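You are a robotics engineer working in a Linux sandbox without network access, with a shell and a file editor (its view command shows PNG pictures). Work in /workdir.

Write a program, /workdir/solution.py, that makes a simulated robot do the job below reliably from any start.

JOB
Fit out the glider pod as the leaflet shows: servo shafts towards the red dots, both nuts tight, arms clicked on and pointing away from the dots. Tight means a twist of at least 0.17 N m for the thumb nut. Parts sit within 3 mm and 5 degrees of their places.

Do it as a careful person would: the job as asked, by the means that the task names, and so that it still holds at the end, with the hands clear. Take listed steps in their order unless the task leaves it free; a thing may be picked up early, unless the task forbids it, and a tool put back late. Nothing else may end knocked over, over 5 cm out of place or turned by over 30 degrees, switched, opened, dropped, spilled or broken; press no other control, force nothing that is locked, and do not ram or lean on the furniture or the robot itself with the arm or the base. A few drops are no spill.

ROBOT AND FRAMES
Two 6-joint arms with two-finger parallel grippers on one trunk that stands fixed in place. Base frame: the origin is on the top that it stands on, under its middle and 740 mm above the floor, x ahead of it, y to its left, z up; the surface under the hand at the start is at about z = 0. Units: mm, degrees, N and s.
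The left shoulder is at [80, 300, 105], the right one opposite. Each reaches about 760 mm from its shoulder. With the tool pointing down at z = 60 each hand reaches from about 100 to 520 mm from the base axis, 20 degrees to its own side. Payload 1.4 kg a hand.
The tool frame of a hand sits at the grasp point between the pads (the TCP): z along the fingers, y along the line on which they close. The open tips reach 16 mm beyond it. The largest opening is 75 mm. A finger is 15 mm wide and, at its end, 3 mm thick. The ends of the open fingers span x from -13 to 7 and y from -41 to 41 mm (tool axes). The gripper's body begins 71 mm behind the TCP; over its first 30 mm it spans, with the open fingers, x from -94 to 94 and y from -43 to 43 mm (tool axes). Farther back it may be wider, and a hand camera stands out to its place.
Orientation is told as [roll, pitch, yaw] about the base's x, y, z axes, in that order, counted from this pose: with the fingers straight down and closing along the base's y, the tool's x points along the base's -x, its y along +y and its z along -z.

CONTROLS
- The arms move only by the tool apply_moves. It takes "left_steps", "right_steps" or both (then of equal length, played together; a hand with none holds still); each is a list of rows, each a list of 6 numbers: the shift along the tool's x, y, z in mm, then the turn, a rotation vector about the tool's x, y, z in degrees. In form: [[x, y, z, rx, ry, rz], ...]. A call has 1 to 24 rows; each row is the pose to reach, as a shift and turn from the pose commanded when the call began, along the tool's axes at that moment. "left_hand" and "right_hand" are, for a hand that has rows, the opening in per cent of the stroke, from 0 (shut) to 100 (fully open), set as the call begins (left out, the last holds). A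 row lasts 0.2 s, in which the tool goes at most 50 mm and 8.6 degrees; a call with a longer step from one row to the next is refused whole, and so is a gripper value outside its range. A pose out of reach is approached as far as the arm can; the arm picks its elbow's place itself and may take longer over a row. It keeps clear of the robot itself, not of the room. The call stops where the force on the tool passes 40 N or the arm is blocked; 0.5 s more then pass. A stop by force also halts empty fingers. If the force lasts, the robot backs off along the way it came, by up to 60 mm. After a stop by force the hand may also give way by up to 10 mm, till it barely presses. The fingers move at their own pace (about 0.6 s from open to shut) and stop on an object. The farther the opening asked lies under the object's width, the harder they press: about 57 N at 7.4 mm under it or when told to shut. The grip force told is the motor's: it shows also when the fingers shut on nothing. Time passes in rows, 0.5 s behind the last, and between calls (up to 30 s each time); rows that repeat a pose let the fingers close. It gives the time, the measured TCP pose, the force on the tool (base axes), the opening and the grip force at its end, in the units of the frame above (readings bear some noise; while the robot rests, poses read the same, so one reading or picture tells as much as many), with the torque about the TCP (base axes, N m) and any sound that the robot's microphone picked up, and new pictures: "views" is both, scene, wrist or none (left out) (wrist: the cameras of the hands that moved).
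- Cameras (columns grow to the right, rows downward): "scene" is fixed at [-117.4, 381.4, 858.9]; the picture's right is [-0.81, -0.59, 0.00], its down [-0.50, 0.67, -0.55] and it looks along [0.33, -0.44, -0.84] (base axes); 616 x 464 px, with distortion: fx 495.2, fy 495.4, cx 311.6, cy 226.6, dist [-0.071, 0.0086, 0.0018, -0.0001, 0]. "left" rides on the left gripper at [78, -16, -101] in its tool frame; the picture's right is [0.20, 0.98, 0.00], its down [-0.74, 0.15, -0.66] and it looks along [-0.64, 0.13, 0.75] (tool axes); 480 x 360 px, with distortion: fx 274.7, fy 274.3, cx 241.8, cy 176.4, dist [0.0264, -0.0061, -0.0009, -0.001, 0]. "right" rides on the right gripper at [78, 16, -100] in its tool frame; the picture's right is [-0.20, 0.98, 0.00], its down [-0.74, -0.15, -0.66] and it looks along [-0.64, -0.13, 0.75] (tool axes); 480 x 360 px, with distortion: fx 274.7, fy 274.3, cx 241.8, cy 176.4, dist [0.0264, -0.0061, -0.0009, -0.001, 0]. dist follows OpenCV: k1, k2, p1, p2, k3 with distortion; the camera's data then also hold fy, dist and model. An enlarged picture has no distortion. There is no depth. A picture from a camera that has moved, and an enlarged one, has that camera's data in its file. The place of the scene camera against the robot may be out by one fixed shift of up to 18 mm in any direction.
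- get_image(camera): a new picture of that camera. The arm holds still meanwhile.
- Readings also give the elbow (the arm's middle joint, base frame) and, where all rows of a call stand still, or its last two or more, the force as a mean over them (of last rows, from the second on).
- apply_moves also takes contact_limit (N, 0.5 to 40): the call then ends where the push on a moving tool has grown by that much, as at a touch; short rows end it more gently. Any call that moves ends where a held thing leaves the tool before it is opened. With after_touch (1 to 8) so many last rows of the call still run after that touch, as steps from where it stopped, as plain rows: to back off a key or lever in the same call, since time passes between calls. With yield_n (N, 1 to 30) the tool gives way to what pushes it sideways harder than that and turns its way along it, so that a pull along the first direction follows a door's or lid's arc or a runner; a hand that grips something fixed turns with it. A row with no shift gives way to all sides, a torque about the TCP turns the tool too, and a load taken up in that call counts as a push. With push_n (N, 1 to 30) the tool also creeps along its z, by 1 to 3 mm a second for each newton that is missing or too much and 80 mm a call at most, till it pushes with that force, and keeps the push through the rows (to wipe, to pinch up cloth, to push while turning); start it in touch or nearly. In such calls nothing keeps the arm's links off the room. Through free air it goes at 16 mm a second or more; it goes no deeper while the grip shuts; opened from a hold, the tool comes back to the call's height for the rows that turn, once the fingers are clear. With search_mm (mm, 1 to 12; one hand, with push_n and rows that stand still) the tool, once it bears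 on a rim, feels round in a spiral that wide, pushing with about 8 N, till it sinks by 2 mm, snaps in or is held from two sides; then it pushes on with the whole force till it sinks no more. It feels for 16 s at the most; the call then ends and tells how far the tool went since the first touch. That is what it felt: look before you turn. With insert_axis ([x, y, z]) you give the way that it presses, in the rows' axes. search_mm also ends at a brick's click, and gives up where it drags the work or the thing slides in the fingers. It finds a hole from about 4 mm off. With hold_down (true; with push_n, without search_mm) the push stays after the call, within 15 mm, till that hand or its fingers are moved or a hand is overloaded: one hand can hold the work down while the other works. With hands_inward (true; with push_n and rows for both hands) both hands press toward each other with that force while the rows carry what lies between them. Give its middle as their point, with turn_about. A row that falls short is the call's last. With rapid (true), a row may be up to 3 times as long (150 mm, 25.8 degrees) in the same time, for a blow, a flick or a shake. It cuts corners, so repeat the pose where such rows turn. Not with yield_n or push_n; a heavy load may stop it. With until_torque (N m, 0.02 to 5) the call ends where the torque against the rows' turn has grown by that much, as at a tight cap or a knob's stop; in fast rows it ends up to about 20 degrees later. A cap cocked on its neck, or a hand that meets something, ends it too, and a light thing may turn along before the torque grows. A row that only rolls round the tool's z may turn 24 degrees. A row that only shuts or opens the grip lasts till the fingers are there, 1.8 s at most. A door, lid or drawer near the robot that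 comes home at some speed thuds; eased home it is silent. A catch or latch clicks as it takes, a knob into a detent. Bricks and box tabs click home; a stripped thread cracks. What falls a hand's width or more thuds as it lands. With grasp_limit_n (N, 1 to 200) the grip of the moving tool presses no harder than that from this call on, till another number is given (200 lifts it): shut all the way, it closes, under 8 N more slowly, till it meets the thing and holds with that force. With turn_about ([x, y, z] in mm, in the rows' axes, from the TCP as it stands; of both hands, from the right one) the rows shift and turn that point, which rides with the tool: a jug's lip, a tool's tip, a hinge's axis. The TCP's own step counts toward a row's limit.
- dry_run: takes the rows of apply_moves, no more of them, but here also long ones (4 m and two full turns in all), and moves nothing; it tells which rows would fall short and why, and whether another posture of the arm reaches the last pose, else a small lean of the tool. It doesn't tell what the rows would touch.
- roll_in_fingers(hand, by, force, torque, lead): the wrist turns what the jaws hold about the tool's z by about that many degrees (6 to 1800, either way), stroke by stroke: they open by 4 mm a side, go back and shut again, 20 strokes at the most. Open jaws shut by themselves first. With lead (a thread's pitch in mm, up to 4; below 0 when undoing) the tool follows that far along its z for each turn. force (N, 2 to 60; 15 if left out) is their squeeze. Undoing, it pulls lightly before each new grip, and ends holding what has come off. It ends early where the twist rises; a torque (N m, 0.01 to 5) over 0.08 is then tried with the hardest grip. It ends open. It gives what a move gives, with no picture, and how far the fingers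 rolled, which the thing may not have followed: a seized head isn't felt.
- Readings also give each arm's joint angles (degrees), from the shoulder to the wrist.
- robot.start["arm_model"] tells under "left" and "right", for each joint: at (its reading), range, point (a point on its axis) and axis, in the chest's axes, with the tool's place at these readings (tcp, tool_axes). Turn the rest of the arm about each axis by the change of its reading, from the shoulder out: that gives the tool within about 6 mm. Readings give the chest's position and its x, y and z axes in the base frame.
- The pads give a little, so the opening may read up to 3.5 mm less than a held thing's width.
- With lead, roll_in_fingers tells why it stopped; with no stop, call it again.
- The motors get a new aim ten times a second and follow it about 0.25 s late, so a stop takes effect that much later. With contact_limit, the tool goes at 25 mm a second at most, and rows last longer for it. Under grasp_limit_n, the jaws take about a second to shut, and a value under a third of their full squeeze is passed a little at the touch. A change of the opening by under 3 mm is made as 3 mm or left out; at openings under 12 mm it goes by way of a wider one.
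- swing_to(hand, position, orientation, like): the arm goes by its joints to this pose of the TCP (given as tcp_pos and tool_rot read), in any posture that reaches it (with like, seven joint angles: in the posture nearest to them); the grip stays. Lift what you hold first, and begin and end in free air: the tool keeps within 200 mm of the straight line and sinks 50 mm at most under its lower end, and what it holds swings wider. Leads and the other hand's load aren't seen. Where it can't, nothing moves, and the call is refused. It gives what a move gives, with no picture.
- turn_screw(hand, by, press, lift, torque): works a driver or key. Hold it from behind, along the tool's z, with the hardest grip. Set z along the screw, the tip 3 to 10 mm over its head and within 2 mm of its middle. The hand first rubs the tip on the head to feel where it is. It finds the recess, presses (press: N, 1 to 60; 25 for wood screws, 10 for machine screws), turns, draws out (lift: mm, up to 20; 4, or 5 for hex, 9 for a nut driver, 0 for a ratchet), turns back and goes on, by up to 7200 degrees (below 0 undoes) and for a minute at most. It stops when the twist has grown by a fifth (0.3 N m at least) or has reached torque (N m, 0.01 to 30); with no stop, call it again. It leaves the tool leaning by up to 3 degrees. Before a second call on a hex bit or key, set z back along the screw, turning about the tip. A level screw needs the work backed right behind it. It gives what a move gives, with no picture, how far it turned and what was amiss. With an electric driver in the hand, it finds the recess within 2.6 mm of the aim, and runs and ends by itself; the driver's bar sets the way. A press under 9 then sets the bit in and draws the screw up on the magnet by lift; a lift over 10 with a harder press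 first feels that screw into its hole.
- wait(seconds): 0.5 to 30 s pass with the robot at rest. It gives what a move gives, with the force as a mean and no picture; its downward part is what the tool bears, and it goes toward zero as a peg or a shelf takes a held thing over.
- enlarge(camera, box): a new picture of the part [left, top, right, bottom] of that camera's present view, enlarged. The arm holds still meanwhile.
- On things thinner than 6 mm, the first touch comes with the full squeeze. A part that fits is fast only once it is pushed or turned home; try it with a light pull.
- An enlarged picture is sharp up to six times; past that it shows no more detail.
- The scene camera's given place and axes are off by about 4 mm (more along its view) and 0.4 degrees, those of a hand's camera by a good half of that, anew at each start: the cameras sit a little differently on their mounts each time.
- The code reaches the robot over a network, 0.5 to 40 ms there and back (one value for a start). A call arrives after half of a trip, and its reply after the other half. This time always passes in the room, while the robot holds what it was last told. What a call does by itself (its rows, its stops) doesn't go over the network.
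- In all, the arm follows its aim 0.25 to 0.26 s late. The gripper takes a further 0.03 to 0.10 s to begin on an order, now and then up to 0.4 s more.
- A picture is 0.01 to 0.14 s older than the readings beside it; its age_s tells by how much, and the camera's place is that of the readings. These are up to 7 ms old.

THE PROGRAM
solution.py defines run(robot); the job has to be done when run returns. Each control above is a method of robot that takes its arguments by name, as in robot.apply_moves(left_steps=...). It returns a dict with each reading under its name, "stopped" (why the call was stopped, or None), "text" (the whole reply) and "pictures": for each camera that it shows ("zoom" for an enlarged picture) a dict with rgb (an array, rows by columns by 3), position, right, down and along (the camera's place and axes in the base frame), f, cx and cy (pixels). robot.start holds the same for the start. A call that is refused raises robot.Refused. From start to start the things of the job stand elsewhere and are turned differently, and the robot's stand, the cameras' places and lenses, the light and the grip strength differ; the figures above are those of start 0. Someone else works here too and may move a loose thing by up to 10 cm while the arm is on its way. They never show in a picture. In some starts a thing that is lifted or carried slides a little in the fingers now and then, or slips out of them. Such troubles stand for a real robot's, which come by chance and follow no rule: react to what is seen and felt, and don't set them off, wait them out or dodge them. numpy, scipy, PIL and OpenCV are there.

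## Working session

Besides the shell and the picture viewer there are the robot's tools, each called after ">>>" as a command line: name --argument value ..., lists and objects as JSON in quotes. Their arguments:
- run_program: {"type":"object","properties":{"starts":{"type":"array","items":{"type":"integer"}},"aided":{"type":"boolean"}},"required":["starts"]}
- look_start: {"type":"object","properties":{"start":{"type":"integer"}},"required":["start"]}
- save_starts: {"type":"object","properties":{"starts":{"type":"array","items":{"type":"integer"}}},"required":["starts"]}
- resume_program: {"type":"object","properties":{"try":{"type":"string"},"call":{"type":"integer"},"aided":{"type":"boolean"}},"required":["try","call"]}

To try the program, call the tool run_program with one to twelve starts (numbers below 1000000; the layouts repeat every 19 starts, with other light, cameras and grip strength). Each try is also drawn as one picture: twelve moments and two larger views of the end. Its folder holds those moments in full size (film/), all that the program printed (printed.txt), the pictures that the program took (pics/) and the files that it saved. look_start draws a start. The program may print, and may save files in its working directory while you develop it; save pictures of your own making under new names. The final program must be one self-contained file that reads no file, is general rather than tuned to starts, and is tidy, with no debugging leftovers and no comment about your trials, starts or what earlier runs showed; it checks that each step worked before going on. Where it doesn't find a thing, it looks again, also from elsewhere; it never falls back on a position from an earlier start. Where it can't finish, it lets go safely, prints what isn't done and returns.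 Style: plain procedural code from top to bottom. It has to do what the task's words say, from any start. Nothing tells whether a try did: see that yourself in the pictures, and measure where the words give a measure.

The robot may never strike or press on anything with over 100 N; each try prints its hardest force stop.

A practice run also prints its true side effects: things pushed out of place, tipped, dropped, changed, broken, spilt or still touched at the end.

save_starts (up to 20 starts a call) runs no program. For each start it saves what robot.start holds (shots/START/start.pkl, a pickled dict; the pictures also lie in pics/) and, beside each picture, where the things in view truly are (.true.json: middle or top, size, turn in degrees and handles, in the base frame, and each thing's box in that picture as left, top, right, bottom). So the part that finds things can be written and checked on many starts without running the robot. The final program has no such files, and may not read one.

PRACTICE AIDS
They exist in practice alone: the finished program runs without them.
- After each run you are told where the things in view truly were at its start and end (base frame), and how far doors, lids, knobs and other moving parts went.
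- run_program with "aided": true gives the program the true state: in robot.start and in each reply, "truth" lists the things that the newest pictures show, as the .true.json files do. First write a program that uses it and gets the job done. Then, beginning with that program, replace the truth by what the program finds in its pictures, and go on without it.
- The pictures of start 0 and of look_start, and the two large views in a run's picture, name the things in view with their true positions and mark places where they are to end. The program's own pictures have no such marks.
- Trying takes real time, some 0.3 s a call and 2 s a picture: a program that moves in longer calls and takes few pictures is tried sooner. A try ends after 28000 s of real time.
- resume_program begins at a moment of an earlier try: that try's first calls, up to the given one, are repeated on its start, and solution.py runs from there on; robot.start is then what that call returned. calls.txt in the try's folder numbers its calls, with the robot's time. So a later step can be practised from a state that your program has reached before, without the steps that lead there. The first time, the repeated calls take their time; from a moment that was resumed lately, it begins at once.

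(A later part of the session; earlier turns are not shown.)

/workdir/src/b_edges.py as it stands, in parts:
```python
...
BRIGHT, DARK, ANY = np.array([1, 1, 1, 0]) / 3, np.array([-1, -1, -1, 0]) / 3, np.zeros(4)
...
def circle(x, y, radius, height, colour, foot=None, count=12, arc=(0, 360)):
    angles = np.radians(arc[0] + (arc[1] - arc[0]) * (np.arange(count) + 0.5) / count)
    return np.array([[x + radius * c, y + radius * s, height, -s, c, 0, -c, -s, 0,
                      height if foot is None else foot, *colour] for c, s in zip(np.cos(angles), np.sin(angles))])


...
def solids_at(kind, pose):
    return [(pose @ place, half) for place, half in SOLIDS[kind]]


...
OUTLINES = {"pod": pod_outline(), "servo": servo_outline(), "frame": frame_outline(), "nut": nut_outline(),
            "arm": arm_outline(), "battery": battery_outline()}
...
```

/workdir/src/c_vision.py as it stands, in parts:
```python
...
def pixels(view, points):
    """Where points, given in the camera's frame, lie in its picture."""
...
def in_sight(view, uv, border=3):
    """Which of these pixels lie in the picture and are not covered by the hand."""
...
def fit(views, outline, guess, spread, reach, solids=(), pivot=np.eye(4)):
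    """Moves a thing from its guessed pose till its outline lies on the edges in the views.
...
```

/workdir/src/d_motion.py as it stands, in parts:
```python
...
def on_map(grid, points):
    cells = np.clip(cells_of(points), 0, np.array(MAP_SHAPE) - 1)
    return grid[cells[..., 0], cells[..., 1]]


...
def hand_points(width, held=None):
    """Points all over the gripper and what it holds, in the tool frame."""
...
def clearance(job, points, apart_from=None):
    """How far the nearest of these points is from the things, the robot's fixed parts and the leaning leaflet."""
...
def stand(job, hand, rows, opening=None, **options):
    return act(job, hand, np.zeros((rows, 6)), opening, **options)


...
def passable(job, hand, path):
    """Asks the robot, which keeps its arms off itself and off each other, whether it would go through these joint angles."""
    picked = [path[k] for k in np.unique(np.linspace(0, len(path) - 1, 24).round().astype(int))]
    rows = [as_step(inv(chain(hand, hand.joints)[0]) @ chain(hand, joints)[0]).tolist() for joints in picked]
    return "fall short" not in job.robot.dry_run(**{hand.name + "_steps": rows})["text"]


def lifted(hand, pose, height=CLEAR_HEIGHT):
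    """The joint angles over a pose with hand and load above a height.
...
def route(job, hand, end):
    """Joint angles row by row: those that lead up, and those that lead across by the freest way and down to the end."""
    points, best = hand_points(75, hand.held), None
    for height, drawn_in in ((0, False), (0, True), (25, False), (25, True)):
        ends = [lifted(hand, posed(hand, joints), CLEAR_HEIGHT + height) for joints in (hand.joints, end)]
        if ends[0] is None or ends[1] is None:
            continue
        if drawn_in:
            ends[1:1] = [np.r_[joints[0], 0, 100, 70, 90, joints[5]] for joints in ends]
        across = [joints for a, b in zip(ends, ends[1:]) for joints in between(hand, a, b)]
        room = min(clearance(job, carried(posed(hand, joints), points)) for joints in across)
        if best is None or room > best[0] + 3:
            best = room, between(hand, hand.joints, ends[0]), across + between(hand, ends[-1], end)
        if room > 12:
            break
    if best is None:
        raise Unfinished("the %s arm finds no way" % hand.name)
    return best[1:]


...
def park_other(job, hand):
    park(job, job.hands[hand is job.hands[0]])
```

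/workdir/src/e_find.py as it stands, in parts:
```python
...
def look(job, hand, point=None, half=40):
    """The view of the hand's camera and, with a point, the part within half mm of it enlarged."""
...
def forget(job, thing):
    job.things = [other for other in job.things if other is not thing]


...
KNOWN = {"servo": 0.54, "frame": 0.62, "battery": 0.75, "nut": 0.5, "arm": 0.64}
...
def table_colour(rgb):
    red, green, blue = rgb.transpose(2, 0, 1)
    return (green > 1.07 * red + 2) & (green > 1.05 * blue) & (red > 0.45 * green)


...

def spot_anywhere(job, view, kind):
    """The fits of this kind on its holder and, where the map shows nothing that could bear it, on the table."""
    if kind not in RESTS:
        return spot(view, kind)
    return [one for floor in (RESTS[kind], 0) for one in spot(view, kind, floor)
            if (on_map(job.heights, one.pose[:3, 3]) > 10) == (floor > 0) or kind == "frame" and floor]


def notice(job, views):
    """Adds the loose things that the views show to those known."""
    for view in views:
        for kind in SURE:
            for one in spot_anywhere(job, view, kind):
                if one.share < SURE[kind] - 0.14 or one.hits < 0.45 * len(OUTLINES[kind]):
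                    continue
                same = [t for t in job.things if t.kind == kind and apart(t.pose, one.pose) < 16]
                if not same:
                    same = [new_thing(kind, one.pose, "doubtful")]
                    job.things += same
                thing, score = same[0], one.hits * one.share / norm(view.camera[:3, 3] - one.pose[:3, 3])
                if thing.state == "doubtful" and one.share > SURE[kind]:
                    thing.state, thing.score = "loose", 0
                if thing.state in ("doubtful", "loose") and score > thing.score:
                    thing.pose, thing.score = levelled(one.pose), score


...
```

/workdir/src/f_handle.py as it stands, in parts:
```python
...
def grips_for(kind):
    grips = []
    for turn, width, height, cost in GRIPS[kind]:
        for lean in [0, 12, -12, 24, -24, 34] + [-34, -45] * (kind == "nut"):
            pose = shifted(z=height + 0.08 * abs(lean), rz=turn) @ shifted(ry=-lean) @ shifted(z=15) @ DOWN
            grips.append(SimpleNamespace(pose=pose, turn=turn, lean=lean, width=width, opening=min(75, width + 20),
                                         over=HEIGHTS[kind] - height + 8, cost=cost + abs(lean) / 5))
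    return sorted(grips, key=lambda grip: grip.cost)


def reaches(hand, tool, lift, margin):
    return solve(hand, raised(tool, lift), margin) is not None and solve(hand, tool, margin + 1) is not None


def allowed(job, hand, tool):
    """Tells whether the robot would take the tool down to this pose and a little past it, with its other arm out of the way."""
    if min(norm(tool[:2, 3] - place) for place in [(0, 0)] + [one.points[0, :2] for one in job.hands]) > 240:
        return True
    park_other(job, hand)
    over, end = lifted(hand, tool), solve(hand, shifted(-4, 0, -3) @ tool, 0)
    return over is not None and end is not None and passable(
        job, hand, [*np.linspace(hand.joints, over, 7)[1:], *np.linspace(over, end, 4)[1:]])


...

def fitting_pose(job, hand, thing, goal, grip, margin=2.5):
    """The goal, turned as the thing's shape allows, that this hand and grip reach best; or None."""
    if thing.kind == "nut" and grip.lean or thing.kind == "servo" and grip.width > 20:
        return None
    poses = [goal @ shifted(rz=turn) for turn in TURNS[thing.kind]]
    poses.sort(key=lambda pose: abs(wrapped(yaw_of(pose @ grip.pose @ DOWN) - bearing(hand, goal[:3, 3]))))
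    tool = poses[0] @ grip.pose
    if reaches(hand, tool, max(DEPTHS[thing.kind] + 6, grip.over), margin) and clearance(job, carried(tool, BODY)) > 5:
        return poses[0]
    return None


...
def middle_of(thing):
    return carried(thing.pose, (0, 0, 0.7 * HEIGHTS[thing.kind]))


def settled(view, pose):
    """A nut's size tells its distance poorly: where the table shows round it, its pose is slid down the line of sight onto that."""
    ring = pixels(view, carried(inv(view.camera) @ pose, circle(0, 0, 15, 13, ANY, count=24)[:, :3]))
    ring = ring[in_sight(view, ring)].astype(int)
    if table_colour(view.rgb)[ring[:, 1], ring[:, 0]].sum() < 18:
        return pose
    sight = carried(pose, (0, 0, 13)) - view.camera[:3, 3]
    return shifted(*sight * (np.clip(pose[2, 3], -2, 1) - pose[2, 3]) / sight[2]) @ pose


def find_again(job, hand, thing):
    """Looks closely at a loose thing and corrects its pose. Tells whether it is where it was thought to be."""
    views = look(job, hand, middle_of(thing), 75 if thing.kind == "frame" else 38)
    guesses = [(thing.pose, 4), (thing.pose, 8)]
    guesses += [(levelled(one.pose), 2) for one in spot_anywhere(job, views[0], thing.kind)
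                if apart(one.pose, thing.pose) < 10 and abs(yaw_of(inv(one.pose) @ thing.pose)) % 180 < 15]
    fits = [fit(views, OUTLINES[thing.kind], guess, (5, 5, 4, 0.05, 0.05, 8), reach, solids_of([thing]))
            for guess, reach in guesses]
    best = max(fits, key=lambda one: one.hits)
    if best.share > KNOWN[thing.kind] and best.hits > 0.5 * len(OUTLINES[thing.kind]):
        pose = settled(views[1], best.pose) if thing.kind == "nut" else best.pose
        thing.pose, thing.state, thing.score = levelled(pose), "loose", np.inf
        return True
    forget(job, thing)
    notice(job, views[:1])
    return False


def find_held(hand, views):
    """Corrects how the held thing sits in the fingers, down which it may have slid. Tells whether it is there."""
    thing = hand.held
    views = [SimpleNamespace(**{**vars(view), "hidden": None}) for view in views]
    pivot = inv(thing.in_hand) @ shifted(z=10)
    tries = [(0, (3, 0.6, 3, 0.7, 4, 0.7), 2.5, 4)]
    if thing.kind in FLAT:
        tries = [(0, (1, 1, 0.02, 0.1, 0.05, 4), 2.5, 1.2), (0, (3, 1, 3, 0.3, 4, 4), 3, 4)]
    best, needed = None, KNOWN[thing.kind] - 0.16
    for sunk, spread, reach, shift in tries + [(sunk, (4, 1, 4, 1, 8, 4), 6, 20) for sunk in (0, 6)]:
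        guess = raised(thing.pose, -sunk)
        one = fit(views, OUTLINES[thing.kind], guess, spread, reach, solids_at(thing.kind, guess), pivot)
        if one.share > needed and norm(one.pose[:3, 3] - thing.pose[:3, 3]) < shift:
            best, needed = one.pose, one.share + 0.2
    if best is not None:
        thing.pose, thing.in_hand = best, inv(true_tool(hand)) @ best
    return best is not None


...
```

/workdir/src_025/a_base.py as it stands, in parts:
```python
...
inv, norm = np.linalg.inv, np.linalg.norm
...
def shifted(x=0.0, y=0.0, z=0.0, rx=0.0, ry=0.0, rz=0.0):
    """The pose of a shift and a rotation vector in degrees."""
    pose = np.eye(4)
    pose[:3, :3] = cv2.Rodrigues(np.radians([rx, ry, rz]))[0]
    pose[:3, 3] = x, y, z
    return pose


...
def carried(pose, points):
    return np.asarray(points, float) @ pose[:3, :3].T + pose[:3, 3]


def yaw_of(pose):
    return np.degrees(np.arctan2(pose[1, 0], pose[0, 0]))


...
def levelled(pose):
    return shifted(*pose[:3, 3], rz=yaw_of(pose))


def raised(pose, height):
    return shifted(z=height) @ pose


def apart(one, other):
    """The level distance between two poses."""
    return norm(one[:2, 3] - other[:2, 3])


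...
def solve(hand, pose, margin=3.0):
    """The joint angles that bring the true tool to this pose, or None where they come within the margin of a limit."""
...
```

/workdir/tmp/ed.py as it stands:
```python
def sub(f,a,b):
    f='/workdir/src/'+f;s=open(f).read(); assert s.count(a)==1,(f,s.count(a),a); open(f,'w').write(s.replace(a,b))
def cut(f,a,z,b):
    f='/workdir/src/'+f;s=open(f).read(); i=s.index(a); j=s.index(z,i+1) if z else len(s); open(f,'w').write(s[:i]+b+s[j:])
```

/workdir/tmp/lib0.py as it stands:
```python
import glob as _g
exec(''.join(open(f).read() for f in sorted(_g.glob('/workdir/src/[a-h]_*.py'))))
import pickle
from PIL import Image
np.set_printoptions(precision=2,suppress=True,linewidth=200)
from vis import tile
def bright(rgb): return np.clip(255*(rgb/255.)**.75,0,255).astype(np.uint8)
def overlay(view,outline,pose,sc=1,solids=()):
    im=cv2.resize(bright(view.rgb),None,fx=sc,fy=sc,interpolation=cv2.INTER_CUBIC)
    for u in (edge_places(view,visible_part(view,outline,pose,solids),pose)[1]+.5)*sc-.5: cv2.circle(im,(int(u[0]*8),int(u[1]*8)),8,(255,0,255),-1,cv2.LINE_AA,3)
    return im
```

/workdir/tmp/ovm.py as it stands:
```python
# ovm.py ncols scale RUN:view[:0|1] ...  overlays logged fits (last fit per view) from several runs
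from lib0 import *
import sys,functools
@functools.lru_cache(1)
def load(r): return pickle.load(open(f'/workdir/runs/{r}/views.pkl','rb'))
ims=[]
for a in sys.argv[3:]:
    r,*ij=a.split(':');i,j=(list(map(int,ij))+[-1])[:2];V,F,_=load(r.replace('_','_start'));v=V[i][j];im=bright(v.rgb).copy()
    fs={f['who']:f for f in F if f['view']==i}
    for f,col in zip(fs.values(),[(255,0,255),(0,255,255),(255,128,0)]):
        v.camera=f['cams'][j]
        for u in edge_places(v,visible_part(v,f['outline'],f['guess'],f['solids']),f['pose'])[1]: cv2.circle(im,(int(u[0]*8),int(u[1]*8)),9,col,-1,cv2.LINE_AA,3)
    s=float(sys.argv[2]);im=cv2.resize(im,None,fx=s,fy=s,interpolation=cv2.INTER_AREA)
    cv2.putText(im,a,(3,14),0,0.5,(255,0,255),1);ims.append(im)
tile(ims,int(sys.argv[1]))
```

```bash
cd /workdir/tmp && python - <<'E'
from ed import *
sub('f_handle.py','[0, 12, -12, 24, -24, 34] + [-34, -45] * (kind == "nut")','[0, 12, -12, 24, -24, 34] + [-37] * (kind == "nut")')
cut('f_handle.py','def allowed','def fitting_pose','''def allowed(job, hand, tool, grip):
    """Tells whether the robot would take the open fingers down to this pose and a little past it, with its other arm out of the way."""
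    if min(norm(tool[:2, 3] - place) for place in [(0, 0)] + [one.points[0, :2] for one in job.hands]) > 240:
        return True
    park_other(job, hand)
    if abs(hand.width - grip.opening) > 3:
        stand(job, hand, 1, grip.opening)
    over, near, end = lifted(hand, tool), solve(hand, raised(tool, grip.over), 0), solve(hand, shifted(-2, 0, -2) @ tool, 0)
    return all(joints is not None for joints in (over, near, end)) and passable(
        job, hand, [*np.linspace(hand.joints, over, 7)[1:], *np.linspace(over, near, 4)[1:], end])


def pick_cost(job, hand, thing, pose, grip, margin=2.5):
    """How awkward it is to take the thing at this pose with this grip; infinite where it can't be done."""
    tool = pose @ grip.pose
    if not reaches(hand, tool, grip.over, margin):
        return np.inf
    points = hand_points(grip.opening)
    points, rear = carried(tool, points), carried(tool, points[points[:, 2] < -40])
    room = clearance(job, points, thing)
    if room < 1 or rear[:, 2].min() < 2 or not allowed(job, hand, tool, grip):
        return np.inf
    low = points[points[:, 2] < 10]
    clutter = max(0, 5 - on_map(job.free_distance, low).min()) if len(low) else 0
    buried = np.clip((on_map(job.heights, rear) - rear[:, 2]).max(), 0, 10)
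    return grip.cost + 0.8 * max(0, 10 - room) + 0.5 * clutter + 0.6 * buried


''')
sub('d_motion.py','''        if ends[0] is None or ends[1] is None:
            continue
''','''        if ends[1] is None:
            continue
        if ends[0] is None:   # at the edge of its range, the arm is lifted from the shoulder
            ends[0] = hand.joints - (0, 18, 0, 0, 0, 0)
''')
E
cd ..; grep -v "relocate\|twist" runs/025_start144/log.txt | awk '/WAY/&&/nut/{p=1} /WAY/&&/ arm /{p=0} p' | cut -c1-150 | grep -v "find_held\|lined\|push" | head -40; grep -A9 "WAY #1142" runs/025_start116/log.txt | cut -c1-150;  grep -A12 "WAY #449" runs/025_start121/log.txt | cut -c1-150
```

```text
WAY #287 nut right 24 0 True [ 352.92 -174.45   -3.25] 153.98
    v67 find_again sh 0.11 10 [ 0.72  0.53  0.74 -0.   -0.   -0.  ]
    v67 find_again sh 0.11 10 [ 0.76  0.41  1.22 -0.   -0.   -0.  ]
  #292 pick False  F [-1.  -0.9 -0.4] M [0.01 0.03 0.04] w 43.50 0.10 t 340.20
  around [ 352.92 -174.45   -3.25] [('battery', 391, 196, 0), ('arm', 404, -132, 16), ('arm', 351, -132, 17), ('arm', 300, -135, 17), ('nut', 358, 7, 
WAY #302 nut right 24 0 True [ 341.82 -172.75   -3.04] 82.19
    v71 find_again sh 0.59 52 [ 0.54 -0.96  5.38  0.   -0.   -0.01]
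    v71 find_again sh 0.57 50 [ 0.51 -0.95  5.3   0.   -0.   -0.01]
    v71 find_again sh 0.59 52 [ 1.41 -0.38  4.71  0.   -0.   -0.01]
    v72 find_again sh 0.73 64 [ 3.73 -0.06  4.76 -0.   -0.   -0.  ]
    v72 find_again sh 0.75 66 [ 3.78 -0.07  4.84 -0.   -0.   -0.  ]
    v72 find_again sh 0.77 68 [ 0.65 -0.13  1.22 -0.   -0.    0.  ]
  #310 pick False  F [-0.6 -0.7  1.3] M [-0.01 -0.03  0.01] w 43.80 0.00 t 368.20
WAY #310 nut right 24 0 True [ 343.49 -168.48    7.4 ] 69.84
    v73 find_again sh 0.72 63 [-0.8   0.48  4.38 -0.    0.   -0.01]
    v73 find_again sh 0.72 63 [-0.78  0.49  4.34 -0.    0.   -0.01]
    v73 find_again sh 0.62 35 [-0.57 -0.17  1.38  0.    0.   -0.  ]
    v74 find_again sh 0.81 71 [ 0.8  -1.14 -3.82 -0.    0.    0.  ]
    v74 find_again sh 0.81 71 [ 0.75 -1.14 -3.75 -0.    0.    0.  ]
    v74 find_again sh 0.90 47 [-1.12  0.23  2.06  0.    0.   -0.  ]
    shut dz -1.16 [-0.    0.03  1.45] 22.90
  #327 pick True  F [-0.2  1.  -0.4] M [ 0.03 -0.02  0.01] w 22.90 52.90 t 388.90
  low 68 78 78 78 78 75 68 68 54 70 70 70 76 85 88 88 88 88
  #343 enter True [ 0.4   0.49  4.62 -0.06  0.13  0.04] F [2.3 3.4 0.7] M [-0.06  0.1  -0.05] w 22.90 52.70 t 401.90
  #428 apply_moves STOP stopped in row 5 (right hand): the torque grew by the amount asked; the commanded pose is now the measured one stopped in row 
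  screw True
    v79 in_place sh 0.57 50 [-0.1   0.21  0.07 -0.04 -0.01  0.  ]
  in_place True [-0.1   0.21  0.07 -0.04 -0.01  0.  ]
CK 442
WAY #442 nut left 24 0 True [357.56   6.71  -3.31] 95.27
    v80 find_again sh 0.20 18 [-0.79  2.73  2.08  0.   -0.   -0.  ]
    v80 find_again sh 0.69 61 [-3.78 -1.16  2.97  0.    0.   -0.  ]
    v81 find_again sh 0.64 56 [ 0.08  0.58  0.33 -0.    0.   -0.  ]
    v81 find_again sh 0.64 56 [ 0.08  0.59  0.34 -0.    0.   -0.  ]
    shut dz 0.31 [-0.55  0.48  0.98] 23.60
  #459 pick True  F [ 0.7 -0.5 -0.3] M [-0.01  0.    0.03] w 23.60 53.00 t 672.70
  low 59 59 59 59 30 30 30 30 30 30 30 66 76 82 87 88 88 88 88 88
  #481 enter True [ 0.02 -0.49  4.41 -0.2   0.12  0.12] F [-0.4  0.8  0.4] M [-0.17  0.1   0.04] w 23.60 52.90 t 689.70
  #566 apply_moves STOP stopped in row 3 (left hand): the torque grew by the amount asked; the commanded pose is now the measured one stopped in row 3
  screw True
WAY #1142 nut right 24 0 False [ 456.66 -183.77   -2.38] 18.71
    v137 find_again sh 0.08 7 [-2.18 -0.41  1.32 -0.   -0.   -0.  ]
    v137 find_again sh 0.08 7 [-2.71  0.05  1.9  -0.    0.   -0.  ]
  #1147 pick False  F [-3.1 -0.5 -1.2] M [-0.03 -0.04  0.  ] w 43.70 0.00 t 943.00
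  around [ 456.66 -183.77   -2.38] [('battery?', 393, 439, -1), ('battery', 535, 256, 1), ('arm', 368, -253, 15), ('arm', 318, -240, 18), ('arm', 267,
WAY #1157 nut right 24 0 False [ 452.72 -191.99   -5.55] 3.22
    v141 find_again sh 0.74 65 [-1.46 -1.14  3.32 -0.    0.   -0.  ]
    v141 find_again sh 0.76 67 [-1.44 -1.12  3.27 -0.    0.   -0.  ]
    v142 find_again sh 0.91 80 [-0.9   0.27  0.13 -0.   -0.    0.  ]
    v142 find_again sh 0.89 78 [-0.91  0.26  0.15 -0.   -0.    0.  ]
WAY #449 nut right 24 12 False [ 498.88 -148.02   -0.79] 158.11
    v77 find_again sh 0.85 75 [ 3.73  1.71  3.03  0.   -0.   -0.  ]
    v77 find_again sh 0.86 76 [ 3.59  1.69  2.79  0.   -0.   -0.  ]
    v77 find_again sh 0.91 80 [ 0.93 -0.17  2.2   0.   -0.   -0.  ]
    v78 find_again sh 0.00 0 [0. 0. 0. 0. 0. 0.]
    v78 find_again sh 0.00 0 [0. 0. 0. 0. 0. 0.]
  #458 pick False  F [ 1.9  1.3 -0.5] M [-0.01  0.   -0.03] w 44.20 0.00 t 611.10
  around [ 494.66 -148.23    2.43] [('battery', 490, 2, 4), ('arm', 395, -237, 18), ('arm', 342, -238, 19), ('arm', 291, -238, 16), ('nut', 519, -53, 
WAY #469 nut right 24 24 False [519.39 -53.19   0.61] 26.01
    v82 find_again sh 0.75 62 [-2.42  1.98  0.46 -0.    0.   -0.  ]
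    v82 find_again sh 0.75 62 [-2.39  1.98  0.43 -0.    0.   -0.  ]
    v83 find_again sh 0.80 70 [ 0.16 -1.01  1.27  0.01  0.    0.  ]
    v83 find_again sh 0.78 69 [ 0.22 -1.    1.21  0.01  0.    0.  ]
```

```bash
cd /workdir/tmp && python - <<'E'
from ed import *
s=open('/workdir/src/f_handle.py').read()
i=s.index('def settled');j=s.index('def find_again');fn=s[i:j]
sub('f_handle.py',fn,'')
sub('e_find.py','def spot_anywhere','''def settled(view, kind, pose):
    """A level pose for a fitted one. A nut's size tells its distance poorly: it is put on the table where that shows round it."""
    if kind == "nut":
        ring = pixels(view, carried(inv(view.camera) @ pose, circle(0, 0, 15, 13, ANY, count=24)[:, :3]))
        ring = ring[in_sight(view, ring)].astype(int)
        if table_colour(view.rgb)[ring[:, 1], ring[:, 0]].sum() >= 18:
            sight = carried(pose, (0, 0, 13)) - view.camera[:3, 3]
            pose = shifted(*sight * (np.clip(pose[2, 3], -2, 1) - pose[2, 3]) / sight[2]) @ pose
    return levelled(pose)


def spot_anywhere''')
sub('e_find.py','thing.pose, thing.score = levelled(one.pose), score','thing.pose, thing.score = settled(view, kind, one.pose), score')
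cut('f_handle.py','def find_again','def find_held','''def find_again(job, hand, thing):
    """Looks closely at a loose thing and corrects its pose. Tells whether it is where it was thought to be."""
    views = look(job, hand, middle_of(thing), 75 if thing.kind == "frame" else 38)
    guesses = [(thing.pose, 4), (thing.pose, 8)]
    for one in spot_anywhere(job, views[0], thing.kind):
        turn = yaw_of(inv(one.pose) @ thing.pose)
        if apart(one.pose, thing.pose) < 15 and (thing.kind == "nut" or abs(turn) < 15):
            guesses.append((levelled(one.pose) @ shifted(rz=turn if thing.kind == "nut" else 0), 2))
    fits = [fit(views, OUTLINES[thing.kind], guess, (5, 5, 4, 0.05, 0.05, 8), reach, solids_at(thing.kind, guess))
            for guess, reach in guesses]
    best = max(fits, key=lambda one: one.hits)
    if best.share > KNOWN[thing.kind] and best.hits > 0.5 * len(OUTLINES[thing.kind]):
        thing.pose, thing.state, thing.score = settled(views[1], thing.kind, best.pose), "loose", np.inf
        return True
    forget(job, thing)
    notice(job, views[:1])
    return False


''')
E
cd .. && ./dev.sh 026_start112 923
```

```text
1598 solution.py
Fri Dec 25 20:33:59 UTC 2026
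```

>>> resume_program --try "026_start112" --call 923

```text
start 112: the program ran to its end; ended at 1322 s after 297 calls; force stops 0; side effects: pod nut is still touched; picture: runs/032_start112/film.png
truly, at the start (base frame, mm): standard servo middle [256.0, 293.0, 23.0], turned 45.0 degrees; standard servo middle [258.0, 108.0, 23.0], turned 21.0 degrees; standard servo middle [320.0, 121.0, 23.0], turned -161.0 degrees; clamp frame middle [314.0, -85.0, 18.0], turned -90.0 degrees; receiver battery middle [290.0, 211.0, 15.0], turned -170.0 degrees; servo arm middle [286.0, -243.0, 21.0], turned -90.0 degrees; thumb nut middle [121.0, -199.0, 7.0], turned -40.0 degrees; thumb nut middle [129.0, -355.0, 7.0], turned 127.0 degrees; top spar middle [294.0, 343.0, 15.0], turned 0.0 degrees; top spar middle [294.0, 374.0, 15.0], turned 0.0 degrees; trailing edge strip middle [294.0, 405.0, 18.0], turned 0.0 degrees; leading edge strip middle [294.0, 436.0, 20.0], turned 0.0 degrees; slotted spar middle [294.0, 467.0, 19.0], turned 0.0 degrees; slotted spar middle [294.0, 498.0, 19.0], turned 0.0 degrees; glider leaflet middle [527.0, 70.0, 133.0], turned -96.0 degrees
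truly, at the end (base frame, mm): standard servo middle [185.0, 0.0, 53.0], turned -90.0 degrees; standard servo middle [185.0, 45.0, 53.0], turned -90.0 degrees; standard servo middle [185.0, -45.0, 53.0], turned -90.0 degrees; clamp frame middle [186.0, 0.0, 60.0], turned -90.0 degrees; receiver battery middle [290.0, 211.0, 15.0], turned -170.0 degrees; servo arm middle [234.0, -243.0, 21.0], turned -90.0 degrees; servo arm middle [286.0, -243.0, 21.0], turned -90.0 degrees; thumb nut middle [185.0, -90.0, 69.0], turned -21.0 degrees; thumb nut middle [237.0, 375.0, 135.0], turned 21.0 degrees; top spar middle [294.0, 374.0, 15.0], turned 0.0 degrees; trailing edge strip middle [294.0, 405.0, 18.0], turned 0.0 degrees; top spar middle [294.0, 343.0, 15.0], turned 0.0 degrees; leading edge strip middle [294.0, 436.0, 20.0], turned 0.0 degrees; slotted spar middle [294.0, 467.0, 19.0], turned 0.0 degrees; slotted spar middle [294.0, 498.0, 19.0], turned 0.0 degrees; wing joiner rod middle [367.0, 625.0, 24.0], turned -90.0 degrees
Stopped: no nut is to be found within reach. Not fitted: nut (1), arm (3), battery (1).
```

```bash
cd /workdir && grep -v "find_held\|relocate\|twist" runs/032_start112/log.txt | cut -c1-190 | head -30; python tmp/sm.py 032
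```

```text
WAY #944 nut right 24 -37 False [ 135.8  -356.46    1.  ] 109.49
    v0 find_again sh 0.73 64 [ 0.62  0.61  6.18  0.   -0.   -0.01]
    v0 find_again sh 0.73 64 [ 0.62  0.61  6.19  0.   -0.   -0.01]
    v0 find_again sh 0.72 63 [-0.13  0.15 -5.65  0.    0.    0.01]
    v0 find_again sh 0.72 63 [-0.24  0.27 -6.78  0.    0.    0.01]
  #951 near True [-34.2  13.2 130.1  74.6  93.1  -5.8] [ 1.39 -0.89 -1.53  0.01  0.02  0.28] F [-0.2  0.2  0.7] M [-0.01  0.02 -0.02] w 43.90 0.00 t 943.20
    v1 find_again sh 0.70 62 [-0.25 -1.69  4.66  0.    0.   -0.  ]
    v1 find_again sh 0.70 62 [-0.25 -1.69  4.66  0.    0.   -0.  ]
    v1 find_again sh 0.72 63 [-0.08  0.46 -4.71  0.    0.    0.  ]
    shut dz 0.27 [-0.24  0.69 -0.28] 23.80
  #961 pick True  F [ 1.1  0.2 -0.9] M [ 0.   -0.01 -0.03] w 23.80 51.30 t 949.30
  impassable
  impassable
  impassable
  impassable
  impassable
  impassable
  low None
    v4 find_again sh 0.27 24 [ 2.24  1.79  4.01  0.    0.   -0.  ]
    v4 find_again sh 0.28 25 [ 3.38  4.55 -7.85 -0.    0.    0.01]
    v4 find_again sh 0.34 30 [-0.    0.07 -0.04  0.    0.   -0.  ]
  around [ 298.91 -101.74   10.68] [('battery', 286, 217, 1), ('arm', 251, -240, 17), ('arm', 198, -241, 18), ('arm', 303, -239, 17), ('nut?', 539, -13, 2), ('nut', 295, -100, -2)]
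WAY #989 nut left 24 0 True [295.35 -99.83  -2.  ] 138.73
    v8 find_again sh 0.57 50 [ 3.59 -1.26  0.49 -0.   -0.   -0.  ]
    v8 find_again sh 0.56 49 [ 3.42 -1.41 -0.18 -0.   -0.    0.  ]
    v8 find_again sh 0.56 49 [ 0.6   0.79  2.62 -0.   -0.   -0.  ]
  #995 near True [54.9 51.3 50.5 79.1 89.7 71. ] [ 1.47  0.65 -0.78  0.32  0.11 -0.13] F [ 1.1 -2.4  1.7] M [0.04 0.01 0.  ] w 43.50 0.10 t 994.80
    v9 find_again sh 0.57 50 [ 0.56  0.67  1.64 -0.    0.   -0.  ]
    v9 find_again sh 0.60 53 [ 0.57  0.67  1.64 -0.    0.   -0.  ]
    v9 find_again sh 0.58 51 [ 0.31  0.76  1.71 -0.   -0.   -0.  ]
112 Stopped: no nut is to be found within reach. Not fitted: nut (1), arm (3), battery (1). ::  |n#944R/-37 relay  |n#989L re ENTER! survey survey survey survey survey survey
```

```bash
cd /workdir && grep -v "relocate\|twist" runs/032_start112/log.txt | cut -c1-170 | sed -n '11,19p;28,75p' | grep -v "impass\|find_again"; cd tmp; OMP_NUM_THREADS=1 python ovm.py 4 0.65 032_112:2 032_112:3 032_112:4 032_112:4:0 032_112:9 032_112:10 032_112:11 032_112:12
```

```text
    v2 find_held sh 0.60 53 [ 0.38  0.16 -0.   -0.    0.   -2.28]
    v2 find_held sh 0.78 69 [ 2.52  0.38 -3.63  0.01 -0.29  1.84]
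    v2 find_held sh 0.81 71 [ 2.59  0.36 -3.7   0.16 -2.03  2.36]
    v2 find_held sh 0.83 73 [ 6.11  0.29 -8.36  0.19 -3.02  2.69]
  #961 pick True  F [ 1.1  0.2 -0.9] M [ 0.   -0.01 -0.03] w 23.80 51.30 t 949.30
  around [ 298.91 -101.74   10.68] [('battery', 286, 217, 1), ('arm', 251, -240, 17), ('arm', 198, -241, 18), ('arm', 303, -239, 17), ('nut?', 539, -13, 2), ('nut', 295, 
WAY #989 nut left 24 0 True [295.35 -99.83  -2.  ] 138.73
  #995 near True [54.9 51.3 50.5 79.1 89.7 71. ] [ 1.47  0.65 -0.78  0.32  0.11 -0.13] F [ 1.1 -2.4  1.7] M [0.04 0.01 0.  ] w 43.50 0.10 t 994.80
    shut dz -0.94 [-0.57 -0.24  0.93] 24.50
    v10 find_held sh 0.47 41 [-0.41  0.02 -0.   -0.   -0.   -0.01]
    v10 find_held sh 0.47 41 [ 0.17 -0.15 -1.42 -0.02 -4.06 -0.04]
    v10 find_held sh 0.48 42 [-0.36 -0.02 -0.59 -0.19 -8.01 -0.01]
    v10 find_held sh 0.47 41 [-0.49  0.07 -6.31 -0.28 -7.74  0.01]
  #1005 pick True  F [-0.1 -0.8 -0.5] M [-0.01 -0.04 -0.01] w 24.50 51.30 t 1001.10
  low 28 28 28 45 49 48 48 48 48 48 32 27 70 77 82 82 88 88 88 88
    v11 find_held sh 0.41 36 [ 0.09  0.19  0.   -0.    0.    0.01]
    v11 find_held sh 0.45 40 [ 1.   -0.11 -1.9   0.   -4.08 -0.03]
    v11 find_held sh 0.44 39 [ 0.77 -0.08 -1.54 -0.02 -6.79 -0.  ]
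    v11 find_held sh 0.47 41 [ 0.41  0.04 -7.02  0.08 -5.87  0.02]
    v12 find_held sh 0.38 33 [ 0.11 -0.09  0.   -0.   -0.   -0.01]
    v12 find_held sh 0.43 38 [ 0.37 -0.25 -1.08 -0.02 -5.43 -0.05]
    v12 find_held sh 0.39 34 [ 0.18 -0.06 -0.84  0.03 -6.   -0.  ]
    v12 find_held sh 0.43 38 [ 0.32 -0.29 -7.   -0.38 -6.08 -0.03]
    v13 find_held sh 0.38 33 [ 0.03 -0.02 -0.    0.   -0.   -0.04]
    v13 find_held sh 0.40 35 [ 1.55 -0.58 -2.78 -0.03 -5.3  -0.09]
    v13 find_held sh 0.39 34 [ 1.49 -0.58 -2.62 -0.23 -6.99 -0.08]
    v13 find_held sh 0.38 33 [ 1.25 -0.52 -8.22 -0.22 -8.19 -0.07]
  #1019 lined True [ 0.47 -0.01  0.55  0.18 -0.14 -0.01] F [-0.3  0.8 -1.4] M [-0.06 -0.02 -0.03] w 24.50 50.90 t 1011.40
  #1021 push 6  [-1.97 -2.29  9.43 -0.74  0.65  0.07] F [ 1.7 -2.   8. ] M [ 0.03  0.07 -0.03] w 24.50 51.00 t 1015.30
    v14 find_held sh 0.40 35 [-0.12  0.07  0.   -0.    0.    0.03]
    v14 find_held sh 0.42 37 [ 0.47 -0.07 -1.52 -0.03 -3.8  -0.03]
    v14 find_held sh 0.43 38 [ 0.41 -0.03 -1.38 -0.02 -4.57 -0.01]
    v14 find_held sh 0.42 37 [ 0.19  0.06 -7.01 -0.12 -5.83 -0.  ]
    v15 find_held sh 0.38 33 [ 0.08 -0.08  0.   -0.    0.   -0.  ]
    v15 find_held sh 0.39 34 [ 0.81 -0.26 -1.81 -0.02 -4.05 -0.04]
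    v15 find_held sh 0.35 31 [  0.79  -0.5   -1.3   -0.4  -11.63  -0.06]
    v15 find_held sh 0.34 30 [ 0.27 -0.3  -6.93 -0.31 -5.55 -0.04]
    v16 find_held sh 0.40 35 [-0.16  0.06 -0.   -0.   -0.   -0.01]
    v16 find_held sh 0.47 41 [ 0.46 -0.15 -1.45 -0.02 -5.53 -0.04]
    v16 find_held sh 0.49 43 [  1.72  -0.67  -2.57  -0.3  -12.15  -0.09]
    v16 find_held sh 0.45 40 [  1.44  -0.57  -8.17  -0.26 -12.24  -0.07]
    v17 find_held sh 0.32 28 [-0.01  0.06  0.    0.   -0.   -0.01]
    v17 find_held sh 0.43 38 [ 0.6  -0.12 -1.47 -0.02 -5.49 -0.03]
    v17 find_held sh 0.42 37 [  1.56  -0.65  -2.22  -0.27 -10.32  -0.04]
    v17 find_held sh 0.43 38 [  1.37  -0.61  -7.95  -0.34 -10.88  -0.04]
```

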